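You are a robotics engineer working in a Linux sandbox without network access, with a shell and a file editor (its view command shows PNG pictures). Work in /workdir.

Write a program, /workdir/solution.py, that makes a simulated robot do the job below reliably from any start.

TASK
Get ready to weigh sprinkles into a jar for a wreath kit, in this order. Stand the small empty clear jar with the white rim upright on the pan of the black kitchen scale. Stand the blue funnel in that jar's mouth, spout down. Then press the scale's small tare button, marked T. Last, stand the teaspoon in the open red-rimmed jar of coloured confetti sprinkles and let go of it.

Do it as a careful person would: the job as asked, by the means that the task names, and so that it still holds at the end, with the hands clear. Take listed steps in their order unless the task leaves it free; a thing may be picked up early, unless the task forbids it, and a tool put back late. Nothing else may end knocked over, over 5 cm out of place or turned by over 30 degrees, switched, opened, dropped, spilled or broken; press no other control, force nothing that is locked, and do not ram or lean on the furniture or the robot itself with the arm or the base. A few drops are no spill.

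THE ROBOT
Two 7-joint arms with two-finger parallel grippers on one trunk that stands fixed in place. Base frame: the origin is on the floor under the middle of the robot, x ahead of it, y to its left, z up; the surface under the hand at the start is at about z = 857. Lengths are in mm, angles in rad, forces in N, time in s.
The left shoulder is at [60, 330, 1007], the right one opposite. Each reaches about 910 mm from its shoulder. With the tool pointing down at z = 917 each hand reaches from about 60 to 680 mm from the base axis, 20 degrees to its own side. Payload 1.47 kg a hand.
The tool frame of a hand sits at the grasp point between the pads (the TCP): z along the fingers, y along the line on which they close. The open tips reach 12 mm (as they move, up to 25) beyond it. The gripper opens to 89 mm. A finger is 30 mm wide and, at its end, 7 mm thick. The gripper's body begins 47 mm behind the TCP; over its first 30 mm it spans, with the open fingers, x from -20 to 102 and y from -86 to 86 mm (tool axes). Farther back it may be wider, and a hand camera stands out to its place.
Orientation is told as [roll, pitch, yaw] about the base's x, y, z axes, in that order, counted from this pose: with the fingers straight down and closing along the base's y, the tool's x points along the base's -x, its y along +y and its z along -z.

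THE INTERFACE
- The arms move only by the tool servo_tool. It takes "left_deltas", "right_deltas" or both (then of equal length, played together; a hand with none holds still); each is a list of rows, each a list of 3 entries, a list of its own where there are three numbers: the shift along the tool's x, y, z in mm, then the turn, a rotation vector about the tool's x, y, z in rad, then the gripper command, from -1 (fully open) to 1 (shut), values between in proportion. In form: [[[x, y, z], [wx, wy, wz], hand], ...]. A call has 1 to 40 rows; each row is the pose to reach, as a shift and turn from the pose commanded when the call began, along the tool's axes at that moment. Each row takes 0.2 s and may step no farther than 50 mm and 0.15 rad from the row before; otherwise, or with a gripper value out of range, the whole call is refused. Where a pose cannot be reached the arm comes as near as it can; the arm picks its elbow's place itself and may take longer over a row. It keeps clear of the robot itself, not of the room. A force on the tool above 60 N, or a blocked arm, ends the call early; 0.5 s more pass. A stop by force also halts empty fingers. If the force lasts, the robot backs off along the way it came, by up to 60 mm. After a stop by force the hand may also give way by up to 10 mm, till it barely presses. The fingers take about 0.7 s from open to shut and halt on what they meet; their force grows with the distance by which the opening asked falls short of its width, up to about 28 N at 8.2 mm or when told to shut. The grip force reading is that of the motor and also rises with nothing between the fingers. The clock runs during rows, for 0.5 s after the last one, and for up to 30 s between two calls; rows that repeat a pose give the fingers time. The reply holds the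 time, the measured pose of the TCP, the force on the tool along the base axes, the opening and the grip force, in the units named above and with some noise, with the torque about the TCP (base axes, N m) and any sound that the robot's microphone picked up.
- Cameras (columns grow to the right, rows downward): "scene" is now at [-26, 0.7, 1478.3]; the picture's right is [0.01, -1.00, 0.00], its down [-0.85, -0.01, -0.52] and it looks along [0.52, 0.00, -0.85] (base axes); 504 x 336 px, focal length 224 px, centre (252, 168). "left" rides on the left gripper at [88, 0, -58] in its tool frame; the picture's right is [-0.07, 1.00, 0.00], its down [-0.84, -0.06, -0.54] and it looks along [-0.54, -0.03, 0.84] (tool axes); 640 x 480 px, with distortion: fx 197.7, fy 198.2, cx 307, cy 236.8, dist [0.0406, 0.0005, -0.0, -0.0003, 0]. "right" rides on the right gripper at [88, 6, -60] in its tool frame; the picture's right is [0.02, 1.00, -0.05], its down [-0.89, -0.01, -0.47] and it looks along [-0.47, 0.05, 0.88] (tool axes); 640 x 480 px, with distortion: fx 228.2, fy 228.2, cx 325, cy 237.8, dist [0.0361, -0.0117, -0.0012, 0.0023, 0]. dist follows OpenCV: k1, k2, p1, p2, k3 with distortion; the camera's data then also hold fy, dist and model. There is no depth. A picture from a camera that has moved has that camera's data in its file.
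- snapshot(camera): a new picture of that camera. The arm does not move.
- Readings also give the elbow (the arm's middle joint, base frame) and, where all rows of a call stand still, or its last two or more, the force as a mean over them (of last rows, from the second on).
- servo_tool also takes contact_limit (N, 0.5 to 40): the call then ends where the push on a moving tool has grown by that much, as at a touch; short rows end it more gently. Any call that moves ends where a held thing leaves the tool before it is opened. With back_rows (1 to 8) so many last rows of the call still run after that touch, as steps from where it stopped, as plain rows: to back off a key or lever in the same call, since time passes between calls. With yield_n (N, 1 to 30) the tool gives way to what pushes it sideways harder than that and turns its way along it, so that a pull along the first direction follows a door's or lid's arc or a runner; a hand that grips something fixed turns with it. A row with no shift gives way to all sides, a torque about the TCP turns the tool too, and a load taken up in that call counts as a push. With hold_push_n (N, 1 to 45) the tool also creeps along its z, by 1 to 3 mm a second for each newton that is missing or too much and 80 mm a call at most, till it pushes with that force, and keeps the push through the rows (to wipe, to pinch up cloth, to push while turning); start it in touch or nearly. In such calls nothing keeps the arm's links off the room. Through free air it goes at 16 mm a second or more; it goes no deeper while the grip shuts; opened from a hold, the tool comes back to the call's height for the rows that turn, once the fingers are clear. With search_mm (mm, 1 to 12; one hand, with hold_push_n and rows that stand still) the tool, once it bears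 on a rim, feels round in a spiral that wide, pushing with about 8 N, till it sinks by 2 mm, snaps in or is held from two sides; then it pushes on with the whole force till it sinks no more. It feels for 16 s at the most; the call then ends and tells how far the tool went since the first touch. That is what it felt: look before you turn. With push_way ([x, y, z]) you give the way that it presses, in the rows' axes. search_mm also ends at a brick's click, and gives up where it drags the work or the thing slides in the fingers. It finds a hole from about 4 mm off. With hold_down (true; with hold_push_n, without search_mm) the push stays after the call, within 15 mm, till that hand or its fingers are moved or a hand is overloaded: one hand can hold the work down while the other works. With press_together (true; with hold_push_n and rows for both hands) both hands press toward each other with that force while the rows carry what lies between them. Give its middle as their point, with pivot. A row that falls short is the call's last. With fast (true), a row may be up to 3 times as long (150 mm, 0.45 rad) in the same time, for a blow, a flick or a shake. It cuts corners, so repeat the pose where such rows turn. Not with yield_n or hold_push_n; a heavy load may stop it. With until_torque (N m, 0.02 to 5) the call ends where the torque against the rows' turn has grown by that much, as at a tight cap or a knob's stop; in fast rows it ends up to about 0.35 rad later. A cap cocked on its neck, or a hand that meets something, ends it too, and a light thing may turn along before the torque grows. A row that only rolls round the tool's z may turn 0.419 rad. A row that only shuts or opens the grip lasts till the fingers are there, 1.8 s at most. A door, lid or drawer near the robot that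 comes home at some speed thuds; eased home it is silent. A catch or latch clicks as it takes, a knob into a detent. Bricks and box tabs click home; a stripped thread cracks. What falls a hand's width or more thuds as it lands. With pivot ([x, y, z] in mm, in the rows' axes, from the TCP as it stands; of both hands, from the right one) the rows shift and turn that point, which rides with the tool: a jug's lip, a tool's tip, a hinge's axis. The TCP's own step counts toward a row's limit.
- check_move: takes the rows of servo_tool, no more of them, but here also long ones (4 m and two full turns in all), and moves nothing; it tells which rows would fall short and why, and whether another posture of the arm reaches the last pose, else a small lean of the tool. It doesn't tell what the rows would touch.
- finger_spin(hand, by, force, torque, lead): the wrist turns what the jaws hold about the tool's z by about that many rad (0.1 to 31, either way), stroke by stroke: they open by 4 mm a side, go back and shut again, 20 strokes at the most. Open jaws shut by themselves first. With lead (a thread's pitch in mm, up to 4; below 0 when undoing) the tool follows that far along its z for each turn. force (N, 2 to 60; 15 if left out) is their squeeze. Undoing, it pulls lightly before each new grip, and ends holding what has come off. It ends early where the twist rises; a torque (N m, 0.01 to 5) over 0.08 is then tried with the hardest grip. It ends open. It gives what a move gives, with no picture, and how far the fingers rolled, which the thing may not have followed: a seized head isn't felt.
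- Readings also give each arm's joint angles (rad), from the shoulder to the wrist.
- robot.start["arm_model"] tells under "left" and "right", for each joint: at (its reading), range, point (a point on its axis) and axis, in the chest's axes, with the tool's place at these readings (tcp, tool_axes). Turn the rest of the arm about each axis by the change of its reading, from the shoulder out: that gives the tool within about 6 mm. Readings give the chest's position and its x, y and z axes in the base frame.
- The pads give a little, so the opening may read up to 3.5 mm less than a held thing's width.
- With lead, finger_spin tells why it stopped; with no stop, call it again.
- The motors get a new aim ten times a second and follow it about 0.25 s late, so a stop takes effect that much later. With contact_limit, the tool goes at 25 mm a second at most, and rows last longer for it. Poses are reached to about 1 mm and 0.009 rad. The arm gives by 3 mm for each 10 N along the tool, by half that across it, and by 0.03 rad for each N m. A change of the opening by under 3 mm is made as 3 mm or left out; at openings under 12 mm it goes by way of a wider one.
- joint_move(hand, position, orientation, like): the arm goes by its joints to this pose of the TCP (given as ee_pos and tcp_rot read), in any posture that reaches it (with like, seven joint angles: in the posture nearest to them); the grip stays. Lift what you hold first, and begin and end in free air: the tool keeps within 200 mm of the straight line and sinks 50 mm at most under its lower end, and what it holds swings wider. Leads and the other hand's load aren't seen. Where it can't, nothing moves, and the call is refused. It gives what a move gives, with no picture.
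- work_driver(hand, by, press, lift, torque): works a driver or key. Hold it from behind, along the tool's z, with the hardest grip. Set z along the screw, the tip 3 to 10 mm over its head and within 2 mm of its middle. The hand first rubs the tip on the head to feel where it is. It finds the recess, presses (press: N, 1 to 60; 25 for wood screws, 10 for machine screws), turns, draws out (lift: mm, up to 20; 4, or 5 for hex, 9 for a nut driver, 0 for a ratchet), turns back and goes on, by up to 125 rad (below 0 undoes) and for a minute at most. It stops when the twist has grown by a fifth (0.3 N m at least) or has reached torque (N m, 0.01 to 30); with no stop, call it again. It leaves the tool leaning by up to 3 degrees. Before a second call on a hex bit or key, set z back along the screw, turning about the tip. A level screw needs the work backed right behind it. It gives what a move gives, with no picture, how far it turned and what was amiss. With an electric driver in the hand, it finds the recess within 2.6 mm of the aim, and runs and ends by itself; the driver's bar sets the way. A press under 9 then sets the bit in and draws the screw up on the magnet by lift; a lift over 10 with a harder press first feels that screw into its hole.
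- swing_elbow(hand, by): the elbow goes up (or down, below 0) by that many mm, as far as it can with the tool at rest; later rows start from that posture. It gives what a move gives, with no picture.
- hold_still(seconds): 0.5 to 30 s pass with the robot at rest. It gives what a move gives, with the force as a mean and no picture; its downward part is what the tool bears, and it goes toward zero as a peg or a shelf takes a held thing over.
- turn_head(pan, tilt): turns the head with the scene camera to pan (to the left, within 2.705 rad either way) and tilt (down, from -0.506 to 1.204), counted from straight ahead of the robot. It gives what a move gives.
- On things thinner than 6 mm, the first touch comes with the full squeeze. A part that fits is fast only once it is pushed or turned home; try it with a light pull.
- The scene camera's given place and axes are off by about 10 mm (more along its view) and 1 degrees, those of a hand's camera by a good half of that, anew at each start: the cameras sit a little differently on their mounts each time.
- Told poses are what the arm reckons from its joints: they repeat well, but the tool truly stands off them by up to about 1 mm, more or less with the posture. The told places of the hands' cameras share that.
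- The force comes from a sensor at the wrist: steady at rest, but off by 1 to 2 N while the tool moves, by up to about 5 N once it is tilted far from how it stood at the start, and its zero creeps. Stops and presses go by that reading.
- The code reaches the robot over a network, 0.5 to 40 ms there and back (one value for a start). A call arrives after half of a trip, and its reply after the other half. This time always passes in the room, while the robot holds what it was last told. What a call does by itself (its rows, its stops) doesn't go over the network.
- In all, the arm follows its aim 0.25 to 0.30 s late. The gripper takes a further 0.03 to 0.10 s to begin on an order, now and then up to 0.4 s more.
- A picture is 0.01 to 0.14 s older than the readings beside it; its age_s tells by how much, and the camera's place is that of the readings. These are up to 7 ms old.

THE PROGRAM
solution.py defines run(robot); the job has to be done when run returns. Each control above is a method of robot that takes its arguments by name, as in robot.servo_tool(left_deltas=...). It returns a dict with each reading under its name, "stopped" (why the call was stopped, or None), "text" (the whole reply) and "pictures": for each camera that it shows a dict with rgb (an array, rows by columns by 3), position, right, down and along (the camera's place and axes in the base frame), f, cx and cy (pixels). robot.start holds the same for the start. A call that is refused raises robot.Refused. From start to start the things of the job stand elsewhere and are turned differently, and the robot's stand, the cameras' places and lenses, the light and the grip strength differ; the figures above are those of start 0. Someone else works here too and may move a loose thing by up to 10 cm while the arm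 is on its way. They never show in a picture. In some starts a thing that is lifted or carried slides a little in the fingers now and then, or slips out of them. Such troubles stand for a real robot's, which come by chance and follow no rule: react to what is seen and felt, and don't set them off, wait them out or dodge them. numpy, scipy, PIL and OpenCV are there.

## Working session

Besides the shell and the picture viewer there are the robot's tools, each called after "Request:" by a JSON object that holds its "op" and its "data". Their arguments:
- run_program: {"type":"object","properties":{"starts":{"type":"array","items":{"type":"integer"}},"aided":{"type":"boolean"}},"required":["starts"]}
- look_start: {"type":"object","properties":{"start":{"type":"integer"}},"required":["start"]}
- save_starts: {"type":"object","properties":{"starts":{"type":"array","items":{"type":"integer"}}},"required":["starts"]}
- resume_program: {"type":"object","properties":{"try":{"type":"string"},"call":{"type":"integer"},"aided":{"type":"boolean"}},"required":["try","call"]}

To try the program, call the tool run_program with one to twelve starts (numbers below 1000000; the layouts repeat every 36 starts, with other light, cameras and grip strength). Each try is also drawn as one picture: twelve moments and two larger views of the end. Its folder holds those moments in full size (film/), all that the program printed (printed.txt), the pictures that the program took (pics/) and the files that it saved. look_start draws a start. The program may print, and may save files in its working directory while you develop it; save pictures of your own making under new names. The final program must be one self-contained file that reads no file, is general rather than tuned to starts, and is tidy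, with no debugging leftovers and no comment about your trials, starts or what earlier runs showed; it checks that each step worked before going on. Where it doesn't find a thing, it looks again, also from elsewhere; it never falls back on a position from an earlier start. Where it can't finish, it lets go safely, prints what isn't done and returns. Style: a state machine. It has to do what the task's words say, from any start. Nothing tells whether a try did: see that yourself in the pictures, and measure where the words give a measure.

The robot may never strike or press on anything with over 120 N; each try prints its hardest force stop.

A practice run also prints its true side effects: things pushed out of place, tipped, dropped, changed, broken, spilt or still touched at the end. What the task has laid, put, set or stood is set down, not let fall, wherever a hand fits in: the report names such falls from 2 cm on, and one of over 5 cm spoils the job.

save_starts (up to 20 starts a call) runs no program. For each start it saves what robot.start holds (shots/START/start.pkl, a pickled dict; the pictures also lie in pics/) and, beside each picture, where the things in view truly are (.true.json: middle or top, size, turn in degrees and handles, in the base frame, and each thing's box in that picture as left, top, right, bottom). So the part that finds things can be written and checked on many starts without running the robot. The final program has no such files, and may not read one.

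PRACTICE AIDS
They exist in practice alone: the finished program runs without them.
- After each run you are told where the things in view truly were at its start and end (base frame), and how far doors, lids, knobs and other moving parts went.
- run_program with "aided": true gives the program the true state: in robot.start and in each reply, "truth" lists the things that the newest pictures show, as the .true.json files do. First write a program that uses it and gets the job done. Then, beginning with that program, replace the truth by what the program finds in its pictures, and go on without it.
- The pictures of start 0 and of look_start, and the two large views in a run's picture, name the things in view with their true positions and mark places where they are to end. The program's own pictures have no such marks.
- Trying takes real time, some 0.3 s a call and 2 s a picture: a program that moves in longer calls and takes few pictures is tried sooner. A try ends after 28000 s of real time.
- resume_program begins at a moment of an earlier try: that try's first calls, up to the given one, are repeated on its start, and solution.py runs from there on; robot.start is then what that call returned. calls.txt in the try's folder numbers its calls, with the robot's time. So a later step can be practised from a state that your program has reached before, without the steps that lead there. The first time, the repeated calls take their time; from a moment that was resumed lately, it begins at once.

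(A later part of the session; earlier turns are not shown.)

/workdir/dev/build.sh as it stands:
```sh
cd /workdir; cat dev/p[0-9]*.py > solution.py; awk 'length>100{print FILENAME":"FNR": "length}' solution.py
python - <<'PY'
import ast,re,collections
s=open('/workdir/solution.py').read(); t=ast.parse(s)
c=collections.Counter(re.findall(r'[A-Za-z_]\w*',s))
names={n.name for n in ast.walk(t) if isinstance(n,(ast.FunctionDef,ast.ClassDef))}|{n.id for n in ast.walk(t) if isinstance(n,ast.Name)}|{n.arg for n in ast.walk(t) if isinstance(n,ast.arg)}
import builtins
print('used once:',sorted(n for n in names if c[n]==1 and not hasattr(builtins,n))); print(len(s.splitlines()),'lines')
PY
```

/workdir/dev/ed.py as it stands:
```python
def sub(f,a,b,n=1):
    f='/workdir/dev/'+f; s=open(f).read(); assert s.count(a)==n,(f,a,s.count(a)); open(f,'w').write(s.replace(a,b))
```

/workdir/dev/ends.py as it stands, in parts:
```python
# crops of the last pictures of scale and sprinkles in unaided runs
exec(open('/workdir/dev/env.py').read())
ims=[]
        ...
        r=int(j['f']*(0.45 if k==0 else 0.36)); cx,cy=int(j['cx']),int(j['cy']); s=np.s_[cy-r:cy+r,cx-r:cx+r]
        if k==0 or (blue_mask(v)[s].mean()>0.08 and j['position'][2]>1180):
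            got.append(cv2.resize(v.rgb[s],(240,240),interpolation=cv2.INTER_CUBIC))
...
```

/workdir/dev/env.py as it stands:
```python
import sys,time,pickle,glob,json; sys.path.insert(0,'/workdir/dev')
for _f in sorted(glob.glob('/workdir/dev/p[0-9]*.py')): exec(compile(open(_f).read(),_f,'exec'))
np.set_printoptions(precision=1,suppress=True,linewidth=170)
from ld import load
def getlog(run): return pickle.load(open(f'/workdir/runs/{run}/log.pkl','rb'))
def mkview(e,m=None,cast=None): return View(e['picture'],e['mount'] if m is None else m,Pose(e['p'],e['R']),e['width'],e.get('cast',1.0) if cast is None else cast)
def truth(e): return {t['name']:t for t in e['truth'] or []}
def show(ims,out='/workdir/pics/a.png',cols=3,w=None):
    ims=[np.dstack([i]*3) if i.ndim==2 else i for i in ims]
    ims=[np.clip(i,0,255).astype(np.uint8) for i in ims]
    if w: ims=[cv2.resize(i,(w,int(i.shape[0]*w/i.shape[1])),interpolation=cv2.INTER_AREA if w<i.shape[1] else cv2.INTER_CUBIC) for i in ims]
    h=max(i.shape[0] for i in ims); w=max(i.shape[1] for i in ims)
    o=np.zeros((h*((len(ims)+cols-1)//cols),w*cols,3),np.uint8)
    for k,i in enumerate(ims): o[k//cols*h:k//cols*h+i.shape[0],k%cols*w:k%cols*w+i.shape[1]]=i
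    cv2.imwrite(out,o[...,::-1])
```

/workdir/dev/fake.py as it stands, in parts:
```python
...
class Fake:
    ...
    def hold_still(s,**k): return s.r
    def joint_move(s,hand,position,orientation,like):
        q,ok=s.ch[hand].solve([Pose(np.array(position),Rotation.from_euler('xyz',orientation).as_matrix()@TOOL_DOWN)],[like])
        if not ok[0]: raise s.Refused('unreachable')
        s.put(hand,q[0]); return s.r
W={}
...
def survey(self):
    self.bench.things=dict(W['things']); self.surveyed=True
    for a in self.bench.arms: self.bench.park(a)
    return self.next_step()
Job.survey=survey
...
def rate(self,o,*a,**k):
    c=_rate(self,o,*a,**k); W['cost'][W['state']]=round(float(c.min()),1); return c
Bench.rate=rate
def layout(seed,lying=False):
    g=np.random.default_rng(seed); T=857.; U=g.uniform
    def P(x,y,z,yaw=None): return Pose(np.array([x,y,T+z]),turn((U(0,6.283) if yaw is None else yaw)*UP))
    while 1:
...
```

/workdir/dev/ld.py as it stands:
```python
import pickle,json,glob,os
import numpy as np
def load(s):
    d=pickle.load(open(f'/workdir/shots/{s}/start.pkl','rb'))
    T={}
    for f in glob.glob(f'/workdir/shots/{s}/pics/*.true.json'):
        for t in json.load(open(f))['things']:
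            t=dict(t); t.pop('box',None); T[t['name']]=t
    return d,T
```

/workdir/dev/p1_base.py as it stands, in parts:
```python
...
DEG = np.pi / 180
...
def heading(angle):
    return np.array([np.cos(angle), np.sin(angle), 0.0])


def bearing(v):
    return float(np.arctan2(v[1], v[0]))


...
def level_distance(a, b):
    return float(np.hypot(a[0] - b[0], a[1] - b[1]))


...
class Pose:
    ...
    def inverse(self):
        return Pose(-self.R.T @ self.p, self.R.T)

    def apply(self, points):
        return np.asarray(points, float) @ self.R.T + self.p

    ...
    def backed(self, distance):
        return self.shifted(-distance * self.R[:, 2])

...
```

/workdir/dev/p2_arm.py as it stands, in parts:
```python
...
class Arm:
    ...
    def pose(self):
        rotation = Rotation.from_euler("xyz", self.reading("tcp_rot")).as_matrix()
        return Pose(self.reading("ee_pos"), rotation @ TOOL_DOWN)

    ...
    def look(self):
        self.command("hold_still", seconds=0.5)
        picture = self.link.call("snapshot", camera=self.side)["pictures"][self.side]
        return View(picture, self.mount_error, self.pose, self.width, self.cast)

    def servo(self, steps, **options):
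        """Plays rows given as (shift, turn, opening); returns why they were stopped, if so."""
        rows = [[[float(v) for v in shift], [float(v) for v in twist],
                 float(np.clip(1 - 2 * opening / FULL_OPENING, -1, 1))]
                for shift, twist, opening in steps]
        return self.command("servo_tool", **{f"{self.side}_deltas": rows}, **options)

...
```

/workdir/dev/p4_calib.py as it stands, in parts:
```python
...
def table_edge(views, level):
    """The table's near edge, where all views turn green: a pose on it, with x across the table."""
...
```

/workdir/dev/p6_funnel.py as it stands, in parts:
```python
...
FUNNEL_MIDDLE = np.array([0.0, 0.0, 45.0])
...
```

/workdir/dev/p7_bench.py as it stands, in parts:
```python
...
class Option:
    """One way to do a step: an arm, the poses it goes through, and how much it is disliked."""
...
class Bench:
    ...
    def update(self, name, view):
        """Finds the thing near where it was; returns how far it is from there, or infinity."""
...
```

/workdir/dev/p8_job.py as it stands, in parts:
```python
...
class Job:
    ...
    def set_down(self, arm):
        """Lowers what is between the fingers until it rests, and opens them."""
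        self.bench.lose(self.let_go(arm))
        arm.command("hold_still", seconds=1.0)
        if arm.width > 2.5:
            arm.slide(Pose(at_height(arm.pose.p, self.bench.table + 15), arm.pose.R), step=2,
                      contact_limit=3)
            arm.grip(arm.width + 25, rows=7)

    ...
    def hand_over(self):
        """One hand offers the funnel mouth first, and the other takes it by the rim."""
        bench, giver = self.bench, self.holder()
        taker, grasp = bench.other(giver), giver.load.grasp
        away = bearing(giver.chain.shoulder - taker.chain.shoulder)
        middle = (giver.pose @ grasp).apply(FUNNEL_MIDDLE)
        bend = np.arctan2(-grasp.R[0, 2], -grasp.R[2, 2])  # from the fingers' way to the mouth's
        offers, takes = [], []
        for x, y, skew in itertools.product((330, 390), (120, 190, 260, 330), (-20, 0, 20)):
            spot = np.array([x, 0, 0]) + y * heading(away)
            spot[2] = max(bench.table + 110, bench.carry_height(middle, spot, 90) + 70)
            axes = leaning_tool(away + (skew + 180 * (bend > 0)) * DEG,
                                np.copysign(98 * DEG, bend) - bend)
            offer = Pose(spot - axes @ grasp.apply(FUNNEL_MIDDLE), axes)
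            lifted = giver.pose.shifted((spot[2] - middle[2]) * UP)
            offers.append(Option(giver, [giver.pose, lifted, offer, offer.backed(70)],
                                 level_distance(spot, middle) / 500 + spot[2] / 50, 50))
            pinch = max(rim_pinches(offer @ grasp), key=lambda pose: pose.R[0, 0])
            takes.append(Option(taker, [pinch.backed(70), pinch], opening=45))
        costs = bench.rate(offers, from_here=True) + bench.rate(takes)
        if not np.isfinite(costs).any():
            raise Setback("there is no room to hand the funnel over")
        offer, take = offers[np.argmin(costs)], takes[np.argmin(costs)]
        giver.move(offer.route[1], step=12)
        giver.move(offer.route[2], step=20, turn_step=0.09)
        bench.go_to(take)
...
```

```bash
cd /workdir; sh dev/build.sh
```

```text
used once: ['__matmul__', 'give_up', 'hand_over', 'place_funnel', 'place_jar', 'place_spoon', 'recover', 'review', 'survey', 'take_funnel', 'take_jar', 'take_spoon']
1714 lines
```

Request:
{"op": "run_program", "data": {"starts": [59,75,76,77,78,79,80,85]}}

```text
start 59: the program ran to its end; ended at 341 s after 196 calls; force stops 0; side effects: none; picture: runs/030_start59/film.png
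truly, at the start (base frame, mm): empty kit jar middle [610.0, 156.0, 895.0], turned 78.0 degrees; kitchen scale pan top [622.0, -126.0, 883.0], turned 107.0 degrees; funnel middle [355.0, -270.0, 925.0], turned -132.0 degrees; kitchen scale tare button middle [706.0, -43.0, 884.0], slid to -0.0 (shut 0.0, open 2.0); teaspoon middle [314.0, 96.0, 870.0], turned 97.0 degrees; confetti sprinkles jar middle [327.0, 226.0, 893.0], turned 62.0 degrees; kitchen scale middle [639.0, -121.0, 874.0], turned 107.0 degrees
truly, at the end (base frame, mm): empty kit jar middle [614.0, -133.0, 913.0], turned 60.0 degrees; kitchen scale pan top [622.0, -126.0, 883.0], turned 107.0 degrees; funnel middle [623.0, -130.0, 949.0], turned 9.0 degrees; teaspoon middle [350.0, 237.0, 931.0], turned -158.0 degrees; confetti sprinkles jar middle [327.0, 226.0, 893.0], turned 62.0 degrees; left mouse button middle [628.0, 586.0, 889.0], slid to -0.0 (shut 0.0, open 1.0); right mouse button middle [622.0, 614.0, 889.0], slid to -0.0 (shut 0.0, open 1.0); computer mouse middle [653.0, 606.0, 883.0], turned -78.0 degrees; wire clip jaw middle [682.0, 517.0, 875.0], turned to -0.0 degrees (shut 0.0, open 30.0); wire clip middle [679.0, 539.0, 870.0], turned 79.0 degrees; wire clip middle [690.0, 519.0, 877.0], turned -96.0 degrees
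truly, parts that move: kitchen scale tare button slides from 0 (shut) to 2 (open) mm: -0 at the start, -0 to 2 on the way, -0 at the end; scroll wheel turns from 0 (shut) to 360 (open) degrees: 0 at the start, 0 to 0 on the way, 0 at the end; left mouse button slides from 0 (shut) to 1 (open) mm: -0 at the start, -0 to -0 on the way, -0 at the end; right mouse button slides from 0 (shut) to 1 (open) mm: -0 at the start, -0 to -0 on the way, -0 at the end; wire clip jaw turns from 0 (shut) to 30 (open) degrees: -0 at the start, -0 to -0 on the way, -0 at the end

start 75: the program ran to its end; ended at 291 s after 171 calls; force stops 0; side effects: none; picture: runs/030_start75/film.png
truly, at the start (base frame, mm): empty kit jar middle [645.0, 249.0, 893.0], turned 20.0 degrees; kitchen scale pan top [581.0, -96.0, 881.0], turned 33.0 degrees; funnel middle [378.0, -165.0, 923.0], turned -109.0 degrees; kitchen scale tare button middle [684.0, -154.0, 882.0], slid to -0.0 (shut 0.0, open 2.0); teaspoon middle [363.0, 230.0, 868.0], turned 76.0 degrees; confetti sprinkles jar middle [282.0, 280.0, 891.0], turned 84.0 degrees; kitchen scale middle [591.0, -112.0, 872.0], turned 33.0 degrees
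truly, at the end (base frame, mm): empty kit jar middle [572.0, -92.0, 911.0], turned -11.0 degrees; kitchen scale pan top [581.0, -96.0, 881.0], turned 33.0 degrees; funnel middle [582.0, -94.0, 947.0], turned -14.0 degrees; teaspoon middle [261.0, 298.0, 930.0], turned -41.0 degrees; confetti sprinkles jar middle [282.0, 280.0, 891.0], turned 84.0 degrees; red hat mesh square middle [632.0, -361.0, 888.0], its own corners [[500.0, -319.0, 924.0], [503.0, -400.0, 939.0], [765.0, -399.0, 941.0], [762.0, -312.0, 925.0]], 54% lying open; mesh square middle [669.0, -537.0, 888.0], its own corners [[534.0, -505.0, 924.0], [542.0, -585.0, 939.0], [803.0, -565.0, 941.0], [795.0, -478.0, 925.0]], 54% lying open; left mouse button middle [671.0, 587.0, 887.0], slid to -0.0 (shut 0.0, open 1.0); right mouse button middle [669.0, 615.0, 887.0], slid to -0.0 (shut 0.0, open 1.0)
truly, parts that move: kitchen scale tare button slides from 0 (shut) to 2 (open) mm: -0 at the start, -0 to 1 on the way, -0 at the end; scroll wheel turns from 0 (shut) to 360 (open) degrees: 0 at the start, 0 to 0 on the way, 0 at the end; left mouse button slides from 0 (shut) to 1 (open) mm: -0 at the start, -0 to -0 on the way, -0 at the end; right mouse button slides from 0 (shut) to 1 (open) mm: -0 at the start, -0 to -0 on the way, -0 at the end; wire clip jaw turns from 0 (shut) to 30 (open) degrees: -0 at the start, -0 to -0 on the way, -0 at the end; wire clip jaw turns from 0 (shut) to 30 (open) degrees: -0 at the start, -0 to -0 on the way, -0 at the end; wire clip jaw turns from 0 (shut) to 30 (open) degrees: -0 at the start, -0 to -0 on the way, -0 at the end

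start 76: the program ran to its end; ended at 293 s after 175 calls; force stops 0; side effects: none; picture: runs/030_start76/film.png
truly, at the start (base frame, mm): empty kit jar middle [493.0, 116.0, 886.0], turned 156.0 degrees; kitchen scale pan top [556.0, -41.0, 874.0], turned -7.0 degrees; funnel middle [342.0, -263.0, 917.0], turned 109.0 degrees; kitchen scale tare button middle [597.0, -152.0, 875.0], slid to -0.0 (shut 0.0, open 2.0); teaspoon middle [244.0, 217.0, 861.0], turned 95.0 degrees; confetti sprinkles jar middle [308.0, 411.0, 884.0], turned -144.0 degrees; kitchen scale middle [554.0, -59.0, 865.0], turned -7.0 degrees; red hat mesh square middle [634.0, -319.0, 881.0], its own corners [[498.0, -296.0, 917.0], [511.0, -376.0, 932.0], [771.0, -338.0, 935.0], [756.0, -252.0, 918.0]], 54% lying open
truly, at the end (base frame, mm): empty kit jar middle [549.0, -31.0, 904.0], turned 176.0 degrees; kitchen scale pan top [556.0, -41.0, 874.0], turned -7.0 degrees; funnel middle [545.0, -22.0, 941.0], turned 106.0 degrees; teaspoon middle [313.0, 384.0, 924.0], turned 97.0 degrees; confetti sprinkles jar middle [308.0, 411.0, 884.0], turned -144.0 degrees; left mouse button middle [541.0, 625.0, 880.0], slid to -0.0 (shut 0.0, open 1.0); right mouse button middle [535.0, 653.0, 880.0], slid to -0.0 (shut 0.0, open 1.0); computer mouse middle [566.0, 645.0, 875.0], turned -77.0 degrees; wooden dowel middle [601.0, 698.0, 872.0], turned 161.0 degrees; red hat mesh square middle [634.0, -319.0, 881.0], its own corners [[498.0, -296.0, 917.0], [511.0, -376.0, 932.0], [771.0, -338.0, 935.0], [756.0, -252.0, 918.0]], 54% lying open; mesh square middle [695.0, -488.0, 881.0], its own corners [[557.0, -475.0, 917.0], [576.0, -553.0, 932.0], [832.0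, -497.0, 935.0], [812.0, -412.0, 918.0]], 54% lying open
truly, parts that move: kitchen scale tare button slides from 0 (shut) to 2 (open) mm: -0 at the start, -0 to 2 on the way, -0 at the end; left mouse button slides from 0 (shut) to 1 (open) mm: -0 at the start, -0 to -0 on the way, -0 at the end; scroll wheel turns from 0 (shut) to 360 (open) degrees: 0 at the start, 0 to 0 on the way, 0 at the end; right mouse button slides from 0 (shut) to 1 (open) mm: -0 at the start, -0 to -0 on the way, -0 at the end; wire clip jaw turns from 0 (shut) to 30 (open) degrees: -0 at the start, -0 to -0 on the way, -0 at the end; wire clip jaw turns from 0 (shut) to 30 (open) degrees: -0 at the start, -0 to -0 on the way, -0 at the end; wire clip jaw turns from 0 (shut) to 30 (open) degrees: -0 at the start, -0 to -0 on the way, -0 at the end; wire clip jaw turns from 0 (shut) to 30 (open) degrees: -0 at the start, -0 to -0 on the way, -0 at the end

start 77: the program ran to its end; ended at 334 s after 208 calls; force stops 0; side effects: none; picture: runs/030_start77/film.png
truly, at the start (base frame, mm): empty kit jar middle [545.0, 239.0, 898.0], turned 125.0 degrees; kitchen scale pan top [529.0, -192.0, 886.0], turned 12.0 degrees; funnel middle [242.0, -399.0, 928.0], turned 175.0 degrees; kitchen scale tare button middle [605.0, -282.0, 887.0], slid to -0.0 (shut 0.0, open 2.0); teaspoon middle [236.0, 18.0, 873.0], turned 72.0 degrees; confetti sprinkles jar middle [277.0, 138.0, 896.0], turned -74.0 degrees; kitchen scale middle [533.0, -209.0, 877.0], turned 12.0 degrees; red hat mesh square middle [569.0, -456.0, 893.0], its own corners [[437.0, -413.0, 929.0], [438.0, -494.0, 944.0], [700.0, -495.0, 946.0], [699.0, -408.0, 930.0]], 54% lying open
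truly, at the end (base frame, mm): empty kit jar middle [521.0, -186.0, 916.0], turned 92.0 degrees; kitchen scale pan top [529.0, -192.0, 886.0], turned 12.0 degrees; funnel middle [530.0, -183.0, 952.0], turned 16.0 degrees; kitchen scale tare button middle [605.0, -282.0, 887.0], slid to -0.0 (shut 0.0, open 2.0); teaspoon middle [264.0, 116.0, 935.0], turned 58.0 degrees; confetti sprinkles jar middle [277.0, 138.0, 896.0], turned -74.0 degrees; red hat mesh square middle [569.0, -456.0, 893.0], its own corners [[437.0, -413.0, 929.0], [438.0, -494.0, 944.0], [700.0, -495.0, 946.0], [699.0, -408.0, 930.0]], 54% lying open; right mouse button middle [614.0, 520.0, 892.0], slid to -0.0 (shut 0.0, open 1.0); left mouse button middle [616.0, 492.0, 892.0], slid to -0.0 (shut 0.0, open 1.0); mesh square middle [604.0, -632.0, 893.0], its own corners [[469.0, -599.0, 929.0], [476.0, -679.0, 944.0], [738.0, -662.0, 946.0], [730.0, -575.0, 930.0]], 54% lying open; computer mouse middle [643.0, 508.0, 886.0], turned -86.0 degrees; wooden dowel middle [686.0, 554.0, 884.0], turned 153.0 degrees; kitchen scale middle [533.0, -209.0, 877.0], turned 12.0 degrees
truly, parts that move: kitchen scale tare button slides from 0 (shut) to 2 (open) mm: -0 at the start, -0 to 0.1 on the way, -0 at the end; right mouse button slides from 0 (shut) to 1 (open) mm: -0 at the start, -0 to -0 on the way, -0 at the end; left mouse button slides from 0 (shut) to 1 (open) mm: -0 at the start, -0 to -0 on the way, -0 at the end; wire clip jaw turns from 0 (shut) to 30 (open) degrees: -0 at the start, -0 to -0 on the way, -0 at the end; scroll wheel turns from 0 (shut) to 360 (open) degrees: 0 at the start, 0 to 0 on the way, 0 at the end; wire clip jaw turns from 0 (shut) to 30 (open) degrees: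 -0 at the start, -0 to -0 on the way, -0 at the end; wire clip jaw turns from 0 (shut) to 30 (open) degrees: -0 at the start, -0 to -0 on the way, -0 at the end; pliers handle turns from 0 (shut) to 17 (open) degrees: -0 at the start, -0 to -0 on the way, -0 at the end

start 78: the program ran to its end; ended at 691 s after 516 calls; force stops 0; side effects: funnel on the floor; picture: runs/030_start78/film.png
truly, at the start (base frame, mm): empty kit jar middle [626.0, 211.0, 891.0], turned 100.0 degrees; kitchen scale pan top [590.0, -184.0, 879.0], turned -95.0 degrees; funnel middle [307.0, -225.0, 922.0], turned -54.0 degrees; kitchen scale tare button middle [481.0, -231.0, 880.0], slid to -0.0 (shut 0.0, open 2.0); teaspoon middle [300.0, -64.0, 866.0], turned 166.0 degrees; confetti sprinkles jar middle [312.0, 209.0, 889.0], turned 90.0 degrees; kitchen scale middle [572.0, -183.0, 870.0], turned -95.0 degrees
truly, at the end (base frame, mm): empty kit jar middle [600.0, -180.0, 909.0], turned 68.0 degrees; kitchen scale pan top [590.0, -184.0, 879.0], turned -95.0 degrees; kitchen scale tare button middle [481.0, -231.0, 880.0], slid to -0.0 (shut 0.0, open 2.0); teaspoon middle [300.0, -64.0, 866.0], turned 166.0 degrees; confetti sprinkles jar middle [312.0, 209.0, 889.0], turned 90.0 degrees; right mouse button middle [637.0, 555.0, 885.0], slid to -0.0 (shut 0.0, open 1.0); left mouse button middle [640.0, 526.0, 885.0], slid to -0.0 (shut 0.0, open 1.0); red hat mesh square middle [627.0, -422.0, 886.0], its own corners [[494.0, -384.0, 922.0], [498.0, -465.0, 937.0], [760.0, -456.0, 940.0], [756.0, -369.0, 923.0]], 54% lying open; mesh square middle [669.0, -597.0, 886.0], its own corners [[533.0, -568.0, 922.0], [543.0, -648.0, 937.0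], [804.0, -622.0, 940.0], [793.0, -535.0, 923.0]], 54% lying open; computer mouse middle [667.0, 544.0, 879.0], turned -84.0 degrees; blue tub lid middle [592.0, 796.0, 917.0], turned -82.0 degrees; wire clip jaw middle [687.0, 452.0, 871.0], turned to -0.0 degrees (shut 0.0, open 30.0); wire clip middle [687.0, 475.0, 867.0], turned 73.0 degrees
truly, parts that move: kitchen scale tare button slides from 0 (shut) to 2 (open) mm: -0 at the start, -0 to -0 on the way, -0 at the end; scroll wheel turns from 0 (shut) to 360 (open) degrees: 0 at the start, 0 to 0 on the way, 0 at the end; right mouse button slides from 0 (shut) to 1 (open) mm: -0 at the start, -0 to -0 on the way, -0 at the end; left mouse button slides from 0 (shut) to 1 (open) mm: -0 at the start, -0 to -0 on the way, -0 at the end; wire clip jaw turns from 0 (shut) to 30 (open) degrees: -0 at the start, -0 to -0 on the way, -0 at the end; wire clip jaw turns from 0 (shut) to 30 (open) degrees: -0 at the start, -0 to -0 on the way, -0 at the end; wire clip jaw turns from 0 (shut) to 30 (open) degrees: -0 at the start, -0 to -0 on the way, -0 at the end; wire clip jaw turns from 0 (shut) to 30 (open) degrees: -0 at the start, -0 to -0 on the way, -0 at the end
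PLACE_FUNNEL: the funnel slipped from the left hand
TAKE_FUNNEL: the funnel is nowhere to be seen
TAKE_FUNNEL: the funnel is nowhere to be seen
TAKE_FUNNEL: the funnel is nowhere to be seen
TAKE_FUNNEL: the funnel is nowhere to be seen
TAKE_FUNNEL: the funnel is nowhere to be seen
TAKE_FUNNEL: the funnel is nowhere to be seen
Not done: stand the funnel in the jar.
Not done: press the tare button.
Not done: stand the teaspoon in the sprinkles.

start 79: the program ran to its end; ended at 295 s after 166 calls; force stops 0; side effects: none; picture: runs/030_start79/film.png
truly, at the start (base frame, mm): empty kit jar middle [607.0, 334.0, 880.0], turned -68.0 degrees; kitchen scale pan top [609.0, -125.0, 868.0], turned -96.0 degrees; funnel middle [321.0, -375.0, 911.0], turned -91.0 degrees; kitchen scale tare button middle [500.0, -170.0, 869.0], slid to -0.0 (shut 0.0, open 2.0); teaspoon middle [315.0, -114.0, 855.0], turned -42.0 degrees; confetti sprinkles jar middle [263.0, 53.0, 878.0], turned 155.0 degrees; scroll wheel middle [634.0, 590.0, 871.0], turned to 0.0 degrees (shut 0.0, open 360.0); right mouse button middle [638.0, 605.0, 874.0], slid to -0.0 (shut 0.0, open 1.0); left mouse button middle [641.0, 577.0, 874.0], slid to -0.0 (shut 0.0, open 1.0); blue tub lid middle [587.0, 846.0, 906.0], turned -80.0 degrees; computer mouse middle [668.0, 595.0, 869.0], turned -82.0 degrees; kitchen scale middle [591.0, -123.0, 859.0], turned -96.0 degrees; snowflake sprinkles tub middle [587.0, 846.0, 878.0], turned -80.0 degrees; wire clip middle [689.0, 526.0, 856.0], turned 74.0 degrees; wire clip jaw middle [689.0, 504.0, 860.0], turned to -0.0 degrees (shut 0.0, open 30.0); wooden dowel middle [707.0, 644.0, 866.0], turned 156.0 degrees
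truly, at the end (base frame, mm): empty kit jar middle [622.0, -118.0, 898.0], turned -107.0 degrees; kitchen scale pan top [610.0, -125.0, 868.0], turned -96.0 degrees; funnel middle [628.0, -125.0, 935.0], turned -50.0 degrees; kitchen scale tare button middle [501.0, -170.0, 869.0], slid to -0.0 (shut 0.0, open 2.0); teaspoon middle [243.0, 71.0, 920.0], turned -40.0 degrees; confetti sprinkles jar middle [263.0, 53.0, 878.0], turned 155.0 degrees; left mouse button middle [641.0, 577.0, 874.0], slid to -0.0 (shut 0.0, open 1.0); right mouse button middle [638.0, 605.0, 874.0], slid to -0.0 (shut 0.0, open 1.0); red hat mesh square middle [650.0, -372.0, 875.0], its own corners [[516.0, -337.0, 911.0], [522.0, -417.0, 926.0], [784.0, -403.0, 929.0], [777.0, -316.0, 912.0]], 54% lying open; computer mouse middle [668.0, 595.0, 869.0], turned -82.0 degrees; mesh square middle [695.0, -545.0, 875.0], its own corners [[559.0, -520.0, 911.0], [571.0, -600.0, 926.0], [831.0, -567.0, 929.0], [818.0, -481.0, 912.0]], 54% lying open
truly, parts that move: kitchen scale tare button slides from 0 (shut) to 2 (open) mm: -0 at the start, -0 to 0.3 on the way, -0 at the end; scroll wheel turns from 0 (shut) to 360 (open) degrees: 0 at the start, 0 to 0 on the way, 0 at the end; right mouse button slides from 0 (shut) to 1 (open) mm: -0 at the start, -0 to -0 on the way, -0 at the end; left mouse button slides from 0 (shut) to 1 (open) mm: -0 at the start, -0 to -0 on the way, -0 at the end; wire clip jaw turns from 0 (shut) to 30 (open) degrees: -0 at the start, -0 to -0 on the way, -0 at the end; pliers handle turns from 0 (shut) to 17 (open) degrees: -0 at the start, -0 to -0 on the way, -0 at the end; wire clip jaw turns from 0 (shut) to 30 (open) degrees: -0 at the start, -0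 to -0 on the way, -0 at the end; wire clip jaw turns from 0 (shut) to 30 (open) degrees: -0 at the start, -0 to -0 on the way, -0 at the end

start 80: the program ran to its end; ended at 293 s after 172 calls; force stops 0; side effects: none; picture: runs/030_start80/film.png
truly, at the start (base frame, mm): empty kit jar middle [667.0, 142.0, 891.0], turned -102.0 degrees; kitchen scale pan top [549.0, -149.0, 879.0], turned 167.0 degrees; funnel middle [268.0, -174.0, 922.0], turned 16.0 degrees; kitchen scale tare button middle [519.0, -35.0, 880.0], slid to -0.0 (shut 0.0, open 2.0); teaspoon middle [402.0, 96.0, 866.0], turned 169.0 degrees; confetti sprinkles jar middle [352.0, 20.0, 889.0], turned -42.0 degrees; kitchen scale middle [553.0, -131.0, 870.0], turned 167.0 degrees
truly, at the end (base frame, mm): empty kit jar middle [557.0, -163.0, 909.0], turned -129.0 degrees; kitchen scale pan top [550.0, -150.0, 879.0], turned 167.0 degrees; funnel middle [550.0, -168.0, 946.0], turned -146.0 degrees; kitchen scale tare button middle [520.0, -36.0, 880.0], slid to -0.0 (shut 0.0, open 2.0); teaspoon middle [375.0, 11.0, 926.0], turned 160.0 degrees; confetti sprinkles jar middle [352.0, 20.0, 889.0], turned -42.0 degrees; red hat mesh square middle [599.0, -396.0, 886.0], its own corners [[468.0, -351.0, 922.0], [468.0, -432.0, 937.0], [730.0, -436.0, 940.0], [730.0, -349.0, 923.0]], 54% lying open; mesh square middle [632.0, -572.0, 886.0], its own corners [[498.0, -537.0, 922.0], [504.0, -617.0, 937.0], [765.0, -603.0, 940.0], [759.0, -517.0, 923.0]], 54% lying open; left mouse button middle [660.0, 551.0, 885.0], slid to -0.0 (shut 0.0, open 1.0); right mouse button middle [658.0, 579.0, 885.0], slid to -0.0 (shut 0.0, open 1.0); computer mouse middle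 [688.0, 567.0, 879.0], turned -87.0 degrees
truly, parts that move: kitchen scale tare button slides from 0 (shut) to 2 (open) mm: -0 at the start, -0 to 2 on the way, -0 at the end; scroll wheel turns from 0 (shut) to 360 (open) degrees: 0 at the start, 0 to 0 on the way, 0 at the end; left mouse button slides from 0 (shut) to 1 (open) mm: -0 at the start, -0 to -0 on the way, -0 at the end; right mouse button slides from 0 (shut) to 1 (open) mm: -0 at the start, -0 to -0 on the way, -0 at the end

start 85: the program ran to its end; ended at 346 s after 202 calls; force stops 0; side effects: none; picture: runs/030_start85/film.png
truly, at the start (base frame, mm): empty kit jar middle [583.0, 230.0, 893.0], turned 48.0 degrees; kitchen scale pan top [607.0, -68.0, 881.0], turned 0.0 degrees; funnel middle [347.0, -299.0, 924.0], turned -158.0 degrees; kitchen scale tare button middle [662.0, -172.0, 882.0], slid to -0.0 (shut 0.0, open 2.0); teaspoon middle [337.0, -44.0, 868.0], turned 164.0 degrees; confetti sprinkles jar middle [337.0, 470.0, 891.0], turned -10.0 degrees; kitchen scale middle [607.0, -86.0, 872.0], turned 0.0 degrees; red hat mesh square middle [672.0, -324.0, 888.0], its own corners [[536.0, -296.0, 924.0], [547.0, -376.0, 939.0], [807.0, -347.0, 942.0], [795.0, -261.0, 925.0]], 54% lying open
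truly, at the end (base frame, mm): empty kit jar middle [598.0, -62.0, 911.0], turned 23.0 degrees; kitchen scale pan top [607.0, -68.0, 881.0], turned 0.0 degrees; funnel middle [603.0, -58.0, 948.0], turned 38.0 degrees; teaspoon middle [333.0, 496.0, 930.0], turned -75.0 degrees; confetti sprinkles jar middle [337.0, 470.0, 891.0], turned -10.0 degrees; left mouse button middle [611.0, 623.0, 887.0], slid to -0.0 (shut 0.0, open 1.0); scroll wheel middle [603.0, 636.0, 884.0], turned to 0.0 degrees (shut 0.0, open 360.0); right mouse button middle [606.0, 651.0, 887.0], slid to -0.0 (shut 0.0, open 1.0); computer mouse middle [636.0, 642.0, 882.0], turned -79.0 degrees; wire clip jaw middle [663.0, 553.0, 873.0], turned to -0.0 degrees (shut 0.0, open 30.0); wire clip middle [671.0, 555.0, 875.0], turned -97.0 degrees; wire clip middle [661.0, 575.0, 869.0], turned 77.0 degrees; wire clip jaw middle [669.0, 577.0, 869.0], turned to -0.0 degrees (shut 0.0, open 30.0)
truly, parts that move: kitchen scale tare button slides from 0 (shut) to 2 (open) mm: -0 at the start, -0 to 2 on the way, -0 at the end; left mouse button slides from 0 (shut) to 1 (open) mm: -0 at the start, -0 to -0 on the way, -0 at the end; scroll wheel turns from 0 (shut) to 360 (open) degrees: 0 at the start, 0 to 0 on the way, 0 at the end; right mouse button slides from 0 (shut) to 1 (open) mm: -0 at the start, -0 to -0 on the way, -0 at the end; wire clip jaw turns from 0 (shut) to 30 (open) degrees: -0 at the start, -0 to -0 on the way, -0 at the end; wire clip jaw turns from 0 (shut) to 30 (open) degrees: -0 at the start, -0 to -0 on the way, -0 at the end; wire clip jaw turns from 0 (shut) to 30 (open) degrees: -0 at the start, -0 to -0 on the way, -0 at the end; wire clip jaw turns from 0 (shut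) to 30 (open) degrees: -0 at the start, -0 to -0 on the way, -0 at the end
PLACE_SPOON: the spoon slipped from the left hand
```

```bash
cd /workdir; awk 'NR>=66 && NR<=110' runs/030_start78/calls.txt | tr '\n' ';' | sed 's/servo_tool/S/g; s/hold_still/H/g; s/snapshot/P/g; s/joint_move/J/g; s/ s / /g'; ls runs/030_start78/film; python - <<'EOF'
exec(open('/workdir/dev/env.py').read())
fs=sorted(glob.glob('/workdir/runs/030_start78/pics/*.png'))[18:24]; ims=[]
for f in fs:
    j=json.load(open(f[:-3]+'json')); print(f[-14:],j['position']); im=cv2.imread(f)[...,::-1].copy(); cv2.putText(im,f[-14:],(5,22),0,0.8,(255,255,0),2); ims.append(im)
show(ims,cols=3,w=420)
EOF
```

```text
66 113.7 S;67 117.1 S;68 118.1 H;69 118.2 P;70 120.0 S;71 121.2 J;72 122.4 S;73 123.4 S;74 124.4 H;75 124.5 P;76 127.8 J;77 131.8 J;78 133.2 S;79 134.2 H;80 134.3 P;81 138.3 S;82 140.7 S;83 141.9 S;84 144.0 S;85 148.8 S;86 151.9 J;87 153.3 S;88 154.3 S;89 155.3 H;90 155.3 P;91 156.4 H;92 156.4 P;93 157.4 S;94 160.0 S;95 162.4 S;96 163.6 S;97 167.0 S;98 169.6 S;99 171.2 S;100 174.3 J;101 175.7 S;102 176.7 H;103 176.7 P;104 178.7 S;105 185.1 S;106 186.7 H;107 187.7 S;108 190.1 J;109 191.9 S;110 195.9 S;00_0s.png
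01_24s.png
02_58s.png
03_101s.png
04_128s.png
05_167s.png
06_233s.png
07_289s.png
08_356s.png
09_442s.png
10_606s.png
11_691s.png
s/092_left.png [544.7, -208.2, 1260.4]
/098_right.png [297.0, -190.5, 1132.2]
/110_right.png [332.4, -422.5, 918.7]
s/112_left.png [424.9, -129.1, 1109.9]
s/126_left.png [424.7, -180.5, 1066.7]
/137_right.png [549.8, -167.8, 1262.1]
```

View /workdir/pics/a.png

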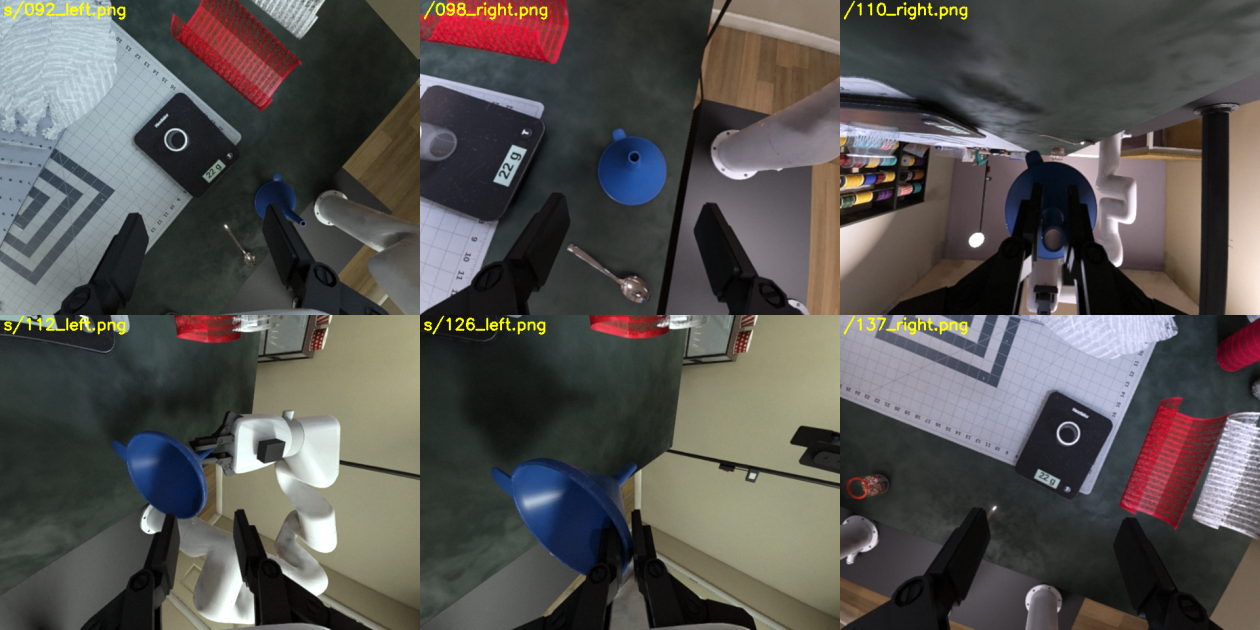

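```bash
cd /workdir; python - <<'EOF'
exec(open('/workdir/dev/env.py').read())
for run in sorted(glob.glob('/workdir/runs/02[2-4]_*'))[::2]:
    run=run.split('/')[-1]; log=getlog(run); last=log[-1]
    cal={}
    for e in log[12:]: cal[round(e['picture']['f'],1)]=(e['mount'],e['cast'])
    views=[mkview(e,*cal[round(e['picture']['f'],1)]) for e in log[:12]]
    edge=table_edge(views,last['table']); T={}
    for e in log[:12]: T.update(truth(e))
    f=lambda n:edge.inverse().apply(T[n]['centre'])[:2].round() if n in T else None
    print(run[9:],'edge',edge.p[:2].round(),round(bearing(edge.R[:,0])/DEG),'red',f('red hat mesh square'),'white',f('mesh square'),'scale',f('kitchen scale'),'funnel',f('funnel'),'spoon',f('teaspoon'),'spr',f('confetti sprinkles jar'))
EOF
```

```text
36 edge [202.  25.] 7 red [ 405. -425.] white None scale [ 366. -164.] funnel [  63. -372.] spoon [190. -22.] spr [100. 398.]
38 edge [239. -25.] -6 red [ 405. -410.] white [ 445. -586.] scale [ 361. -163.] funnel [ 200. -361.] spoon [95. 69.] spr [168. 272.]
40 edge [185.  21.] 6 red [ 408. -389.] white [ 449. -564.] scale [ 358. -121.] funnel [ 124. -300.] spoon [ 81. 188.] spr [167. 373.]
42 edge [218.   2.] 0 red [ 405. -427.] white [ 446. -603.] scale [ 352. -188.] funnel [  87. -228.] spoon [ 81. -67.] spr [ 96. 206.]
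44 edge [208.  -9.] -2 red [ 408. -369.] white [ 448. -544.] scale [ 350. -107.] funnel [  67. -162.] spoon [189. 113.] spr [143.  35.]
42 edge [218.   2.] 0 red [ 405. -427.] white [ 446. -603.] scale [ 352. -188.] funnel [  87. -228.] spoon [ 81. -67.] spr [ 96. 206.]
45 edge [176. -11.] -4 red [ 406. -442.] white [ 447. -617.] scale [ 360. -181.] funnel [  64. -258.] spoon [149.  -0.] spr [158. 233.]
47 edge [201.  19.] 6 red [ 407. -369.] white [ 449. -544.] scale [ 367. -115.] funnel [ 120. -162.] spoon [ 54. 128.] spr [203. 375.]
49 edge [233.  18.] 4 red [ 411. -376.] white [ 451. -550.] scale [ 364. -133.] funnel [  87. -325.] spoon [ 99. -70.] spr [139. 442.]
51 edge [256.  -2.] 0 red [ 410. -377.] white [ 450. -552.] scale [ 360. -129.] funnel [ 103. -265.] spoon [85. 59.] spr [164. 351.]
53 edge [215. -21.] -6 red [ 412. -340.] white [ 453. -515.] scale [369. -89.] funnel [  59. -168.] spoon [ 32. 140.] spr [176. 387.]
55 edge [267.  21.] 4 red [ 412. -435.] white None scale [ 368. -187.] funnel [  82. -251.] spoon [55. 27.] spr [129. 158.]
```

```bash
cd /workdir/dev; cat > /tmp/e.py <<'EOF'
from ed import sub
sub('p8_job.py','''        """One hand offers the funnel mouth first, and the other takes it by the rim."""''','''        """Well inside the table, one hand offers the funnel and the other takes it by the rim."""''')
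sub('p8_job.py','''        for x, y, skew in itertools.product((330, 390), (120, 190, 260, 330), (-20, 0, 20)):
            spot = np.array([x, 0, 0]) + y * heading(away)
''','''        for inward, aside, skew in itertools.product((125, 180), (120, 190, 260, 330), (-20, 0, 20)):
            spot = bench.edge.apply([inward, aside * np.sin(away), 0])
''')
sub('p8_job.py','''            offers.append(Option(giver, [giver.pose, lifted, offer, offer.backed(70)],
                                 level_distance(spot, middle) / 500 + spot[2] / 50, 50))
''','''            penalty = abs(aside - 200) / 120 - inward / 35 + spot[2] / 50
            offers.append(Option(giver, [giver.pose, lifted, offer, offer.backed(70)], penalty, 50))
''')
sub('p8_job.py','''        for inward, aside, skew in itertools.product((125, 180), (120, 190, 260, 330), (-20, 0, 20)):''','''        for inward, aside, skew in itertools.product((125, 180), range(120, 331, 70), (-20, 0, 20)):''')
sub('fake.py','''self.surveyed=True
''','''self.surveyed=True
    self.bench.edge=Pose(np.array([W['things']['scale'].p[0]-362,0,857.]),np.eye(3))
''')
sub('fake.py','''W['cost'][W['state']]=round(float(c.min()),1); return c''','''W['cost'][W['state']]=round(float(c.min()),1)
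    if W['state']=='place_funnel':
        m=(o[0].arm.pose@o[0].arm.load.grasp).apply(FUNNEL_MIDDLE); r=o[int(np.argmin(c))].route
        W['spot']=(self.edge.inverse().apply(m).round(),self.edge.inverse().apply((r[-3]@o[0].arm.load.grasp).apply(FUNNEL_MIDDLE)).round() if len(r)>2 else None)
    return c''')
sub('fake.py','''    return res=='ok\'''','''    if 'spots' in sys.argv: print(*W.get('spot',()),end='; ',flush=True)
    return res=='ok\'''')
EOF
PYTHONPATH=. python /tmp/e.py; python fake.py "range(0,24)" spots | tr -s ' ' | cut -c1-1500;  time python fake.py "range(24,120)" | cut -c1-230
```

```text
[ 180. -190. 110.] [ 180. -190. 178.]; [ 180. -190. 117.] [ 180. -190. 178.]; [ 180. -190. 117.] [ 180. -190. 178.]; [ 180. -190. 117.] [ 180. -190. 178.]; [ 180. -190. 110.] [ 180. -190. 178.]; [ 180. -190. 117.] [ 180. -190. 178.]; [ 180. -190. 117.] [ 180. -190. 178.]; [ 180. -190. 117.] [ 180. -190. 178.]; [ 180. -190. 110.] [ 180. -190. 178.]; [ 180. -190. 117.] [ 180. -190. 178.]; [ 180. -190. 117.] [ 180. -190. 178.]; [ 180. -190. 117.] [ 180. -190. 178.]; [ 180. -190. 110.] [ 180. -190. 178.]; [ 180. -190. 117.] [ 180. -190. 178.]; [ 180. -190. 117.] [ 180. -190. 178.]; [ 180. -190. 110.] [ 180. -190. 178.]; [ 180. -190. 117.] [ 180. -190. 178.]; [ 180. -190. 117.] [ 180. -190. 178.]; [ 180. -190. 117.] [ 180. -190. 178.]; [ 180. -190. 110.] [ 180. -190. 178.]; [ 180. -190. 117.] [ 180. -190. 178.]; [ 180. -190. 117.] [ 180. -190. 178.]; [ 180. -190. 117.] [ 180. -190. 178.]; [ 180. -190. 117.] [ 180. -190. 178.]; 24 of 24
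81 ok (5, 'take_jar') {'take_spoon': 9.5} sca[ 575 -195]-32 jar[634 146]-179 fun[ 310 -451]100 spo[233 227]-102 spr[322 475]119 5s
96 of 96
real	4m10.138s
user	8m13.122s
sys	0m1.315s
```

```bash
cd /workdir; sh dev/build.sh
```

```text
used once: ['__matmul__', 'give_up', 'hand_over', 'place_funnel', 'place_jar', 'place_spoon', 'recover', 'review', 'survey', 'take_funnel', 'take_jar', 'take_spoon']
1714 lines
```

Request:
{"op": "run_program", "data": {"starts": [78,49]}}

```text
start 78: the program ran to its end; ended at 308 s after 179 calls; force stops 0; side effects: none; picture: runs/031_start78/film.png
truly, at the start (base frame, mm): empty kit jar middle [626.0, 211.0, 891.0], turned 100.0 degrees; kitchen scale pan top [590.0, -184.0, 879.0], turned -95.0 degrees; funnel middle [307.0, -225.0, 922.0], turned -54.0 degrees; kitchen scale tare button middle [481.0, -231.0, 880.0], slid to -0.0 (shut 0.0, open 2.0); teaspoon middle [300.0, -64.0, 866.0], turned 166.0 degrees; confetti sprinkles jar middle [312.0, 209.0, 889.0], turned 90.0 degrees; kitchen scale middle [572.0, -183.0, 870.0], turned -95.0 degrees
truly, at the end (base frame, mm): empty kit jar middle [600.0, -179.0, 909.0], turned 68.0 degrees; kitchen scale pan top [590.0, -184.0, 879.0], turned -95.0 degrees; funnel middle [607.0, -188.0, 946.0], turned -60.0 degrees; kitchen scale tare button middle [482.0, -231.0, 880.0], slid to -0.0 (shut 0.0, open 2.0); teaspoon middle [325.0, 232.0, 928.0], turned -118.0 degrees; confetti sprinkles jar middle [312.0, 209.0, 889.0], turned 90.0 degrees; red hat mesh square middle [627.0, -422.0, 886.0], its own corners [[494.0, -384.0, 922.0], [498.0, -465.0, 937.0], [760.0, -456.0, 940.0], [756.0, -369.0, 923.0]], 54% lying open; right mouse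 button middle [637.0, 555.0, 885.0], slid to -0.0 (shut 0.0, open 1.0); left mouse button middle [640.0, 526.0, 885.0], slid to -0.0 (shut 0.0, open 1.0); mesh square middle [669.0, -597.0, 886.0], its own corners [[533.0, -568.0, 922.0], [543.0, -648.0, 937.0], [804.0, -622.0, 940.0], [793.0, -535.0, 923.0]], 54% lying open; computer mouse middle [667.0, 544.0, 879.0], turned -84.0 degrees; blue tub lid middle [592.0, 796.0, 917.0], turned -82.0 degrees
truly, parts that move: kitchen scale tare button slides from 0 (shut) to 2 (open) mm: -0 at the start, -0 to -0 on the way, -0 at the end; scroll wheel turns from 0 (shut) to 360 (open) degrees: 0 at the start, 0 to 0 on the way, 0 at the end; right mouse button slides from 0 (shut) to 1 (open) mm: -0 at the start, -0 to -0 on the way, -0 at the end; left mouse button slides from 0 (shut) to 1 (open) mm: -0 at the start, -0 to -0 on the way, -0 at the end; wire clip jaw turns from 0 (shut) to 30 (open) degrees: -0 at the start, -0 to -0 on the way, -0 at the end; wire clip jaw turns from 0 (shut) to 30 (open) degrees: -0 at the start, -0 to -0 on the way, -0 at the end; wire clip jaw turns from 0 (shut) to 30 (open) degrees: -0 at the start, -0 to -0 on the way, -0 at the end

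start 49: the program ran to its end; ended at 295 s after 175 calls; force stops 0; side effects: none; picture: runs/031_start49/film.png
truly, at the start (base frame, mm): empty kit jar middle [583.0, 230.0, 893.0], turned 48.0 degrees; kitchen scale pan top [607.0, -68.0, 881.0], turned 0.0 degrees; funnel middle [346.0, -299.0, 924.0], turned -158.0 degrees; kitchen scale tare button middle [662.0, -172.0, 882.0], slid to -0.0 (shut 0.0, open 2.0); teaspoon middle [337.0, -44.0, 868.0], turned 164.0 degrees; confetti sprinkles jar middle [337.0, 470.0, 891.0], turned -10.0 degrees; kitchen scale middle [607.0, -86.0, 872.0], turned 0.0 degrees
truly, at the end (base frame, mm): empty kit jar middle [600.0, -58.0, 911.0], turned 19.0 degrees; kitchen scale pan top [608.0, -68.0, 881.0], turned 0.0 degrees; funnel middle [605.0, -51.0, 948.0], turned 43.0 degrees; teaspoon middle [333.0, 495.0, 929.0], turned -78.0 degrees; confetti sprinkles jar middle [337.0, 470.0, 891.0], turned -11.0 degrees; left mouse button middle [611.0, 623.0, 887.0], slid to -0.0 (shut 0.0, open 1.0); scroll wheel middle [603.0, 636.0, 884.0], turned to 0.0 degrees (shut 0.0, open 360.0); right mouse button middle [606.0, 651.0, 887.0], slid to -0.0 (shut 0.0, open 1.0); computer mouse middle [637.0, 642.0, 882.0], turned -79.0 degrees; wire clip jaw middle [663.0, 553.0, 873.0], turned to -0.0 degrees (shut 0.0, open 30.0); wire clip middle [661.0, 575.0, 869.0], turned 77.0 degrees
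truly, parts that move: kitchen scale tare button slides from 0 (shut) to 2 (open) mm: -0 at the start, -0 to 2 on the way, -0 at the end; left mouse button slides from 0 (shut) to 1 (open) mm: -0 at the start, -0 to -0 on the way, -0 at the end; scroll wheel turns from 0 (shut) to 360 (open) degrees: 0 at the start, 0 to 0 on the way, 0 at the end; right mouse button slides from 0 (shut) to 1 (open) mm: -0 at the start, -0 to -0 on the way, -0 at the end; wire clip jaw turns from 0 (shut) to 30 (open) degrees: -0 at the start, -0 to -0 on the way, -0 at the end; wire clip jaw turns from 0 (shut) to 30 (open) degrees: -0 at the start, -0 to -0 on the way, -0 at the end; wire clip jaw turns from 0 (shut) to 30 (open) degrees: -0 at the start, -0 to -0 on the way, -0 at the end; wire clip jaw turns from 0 (shut) to 30 (open) degrees: -0 at the start, -0 to -0 on the way, -0 at the end
```

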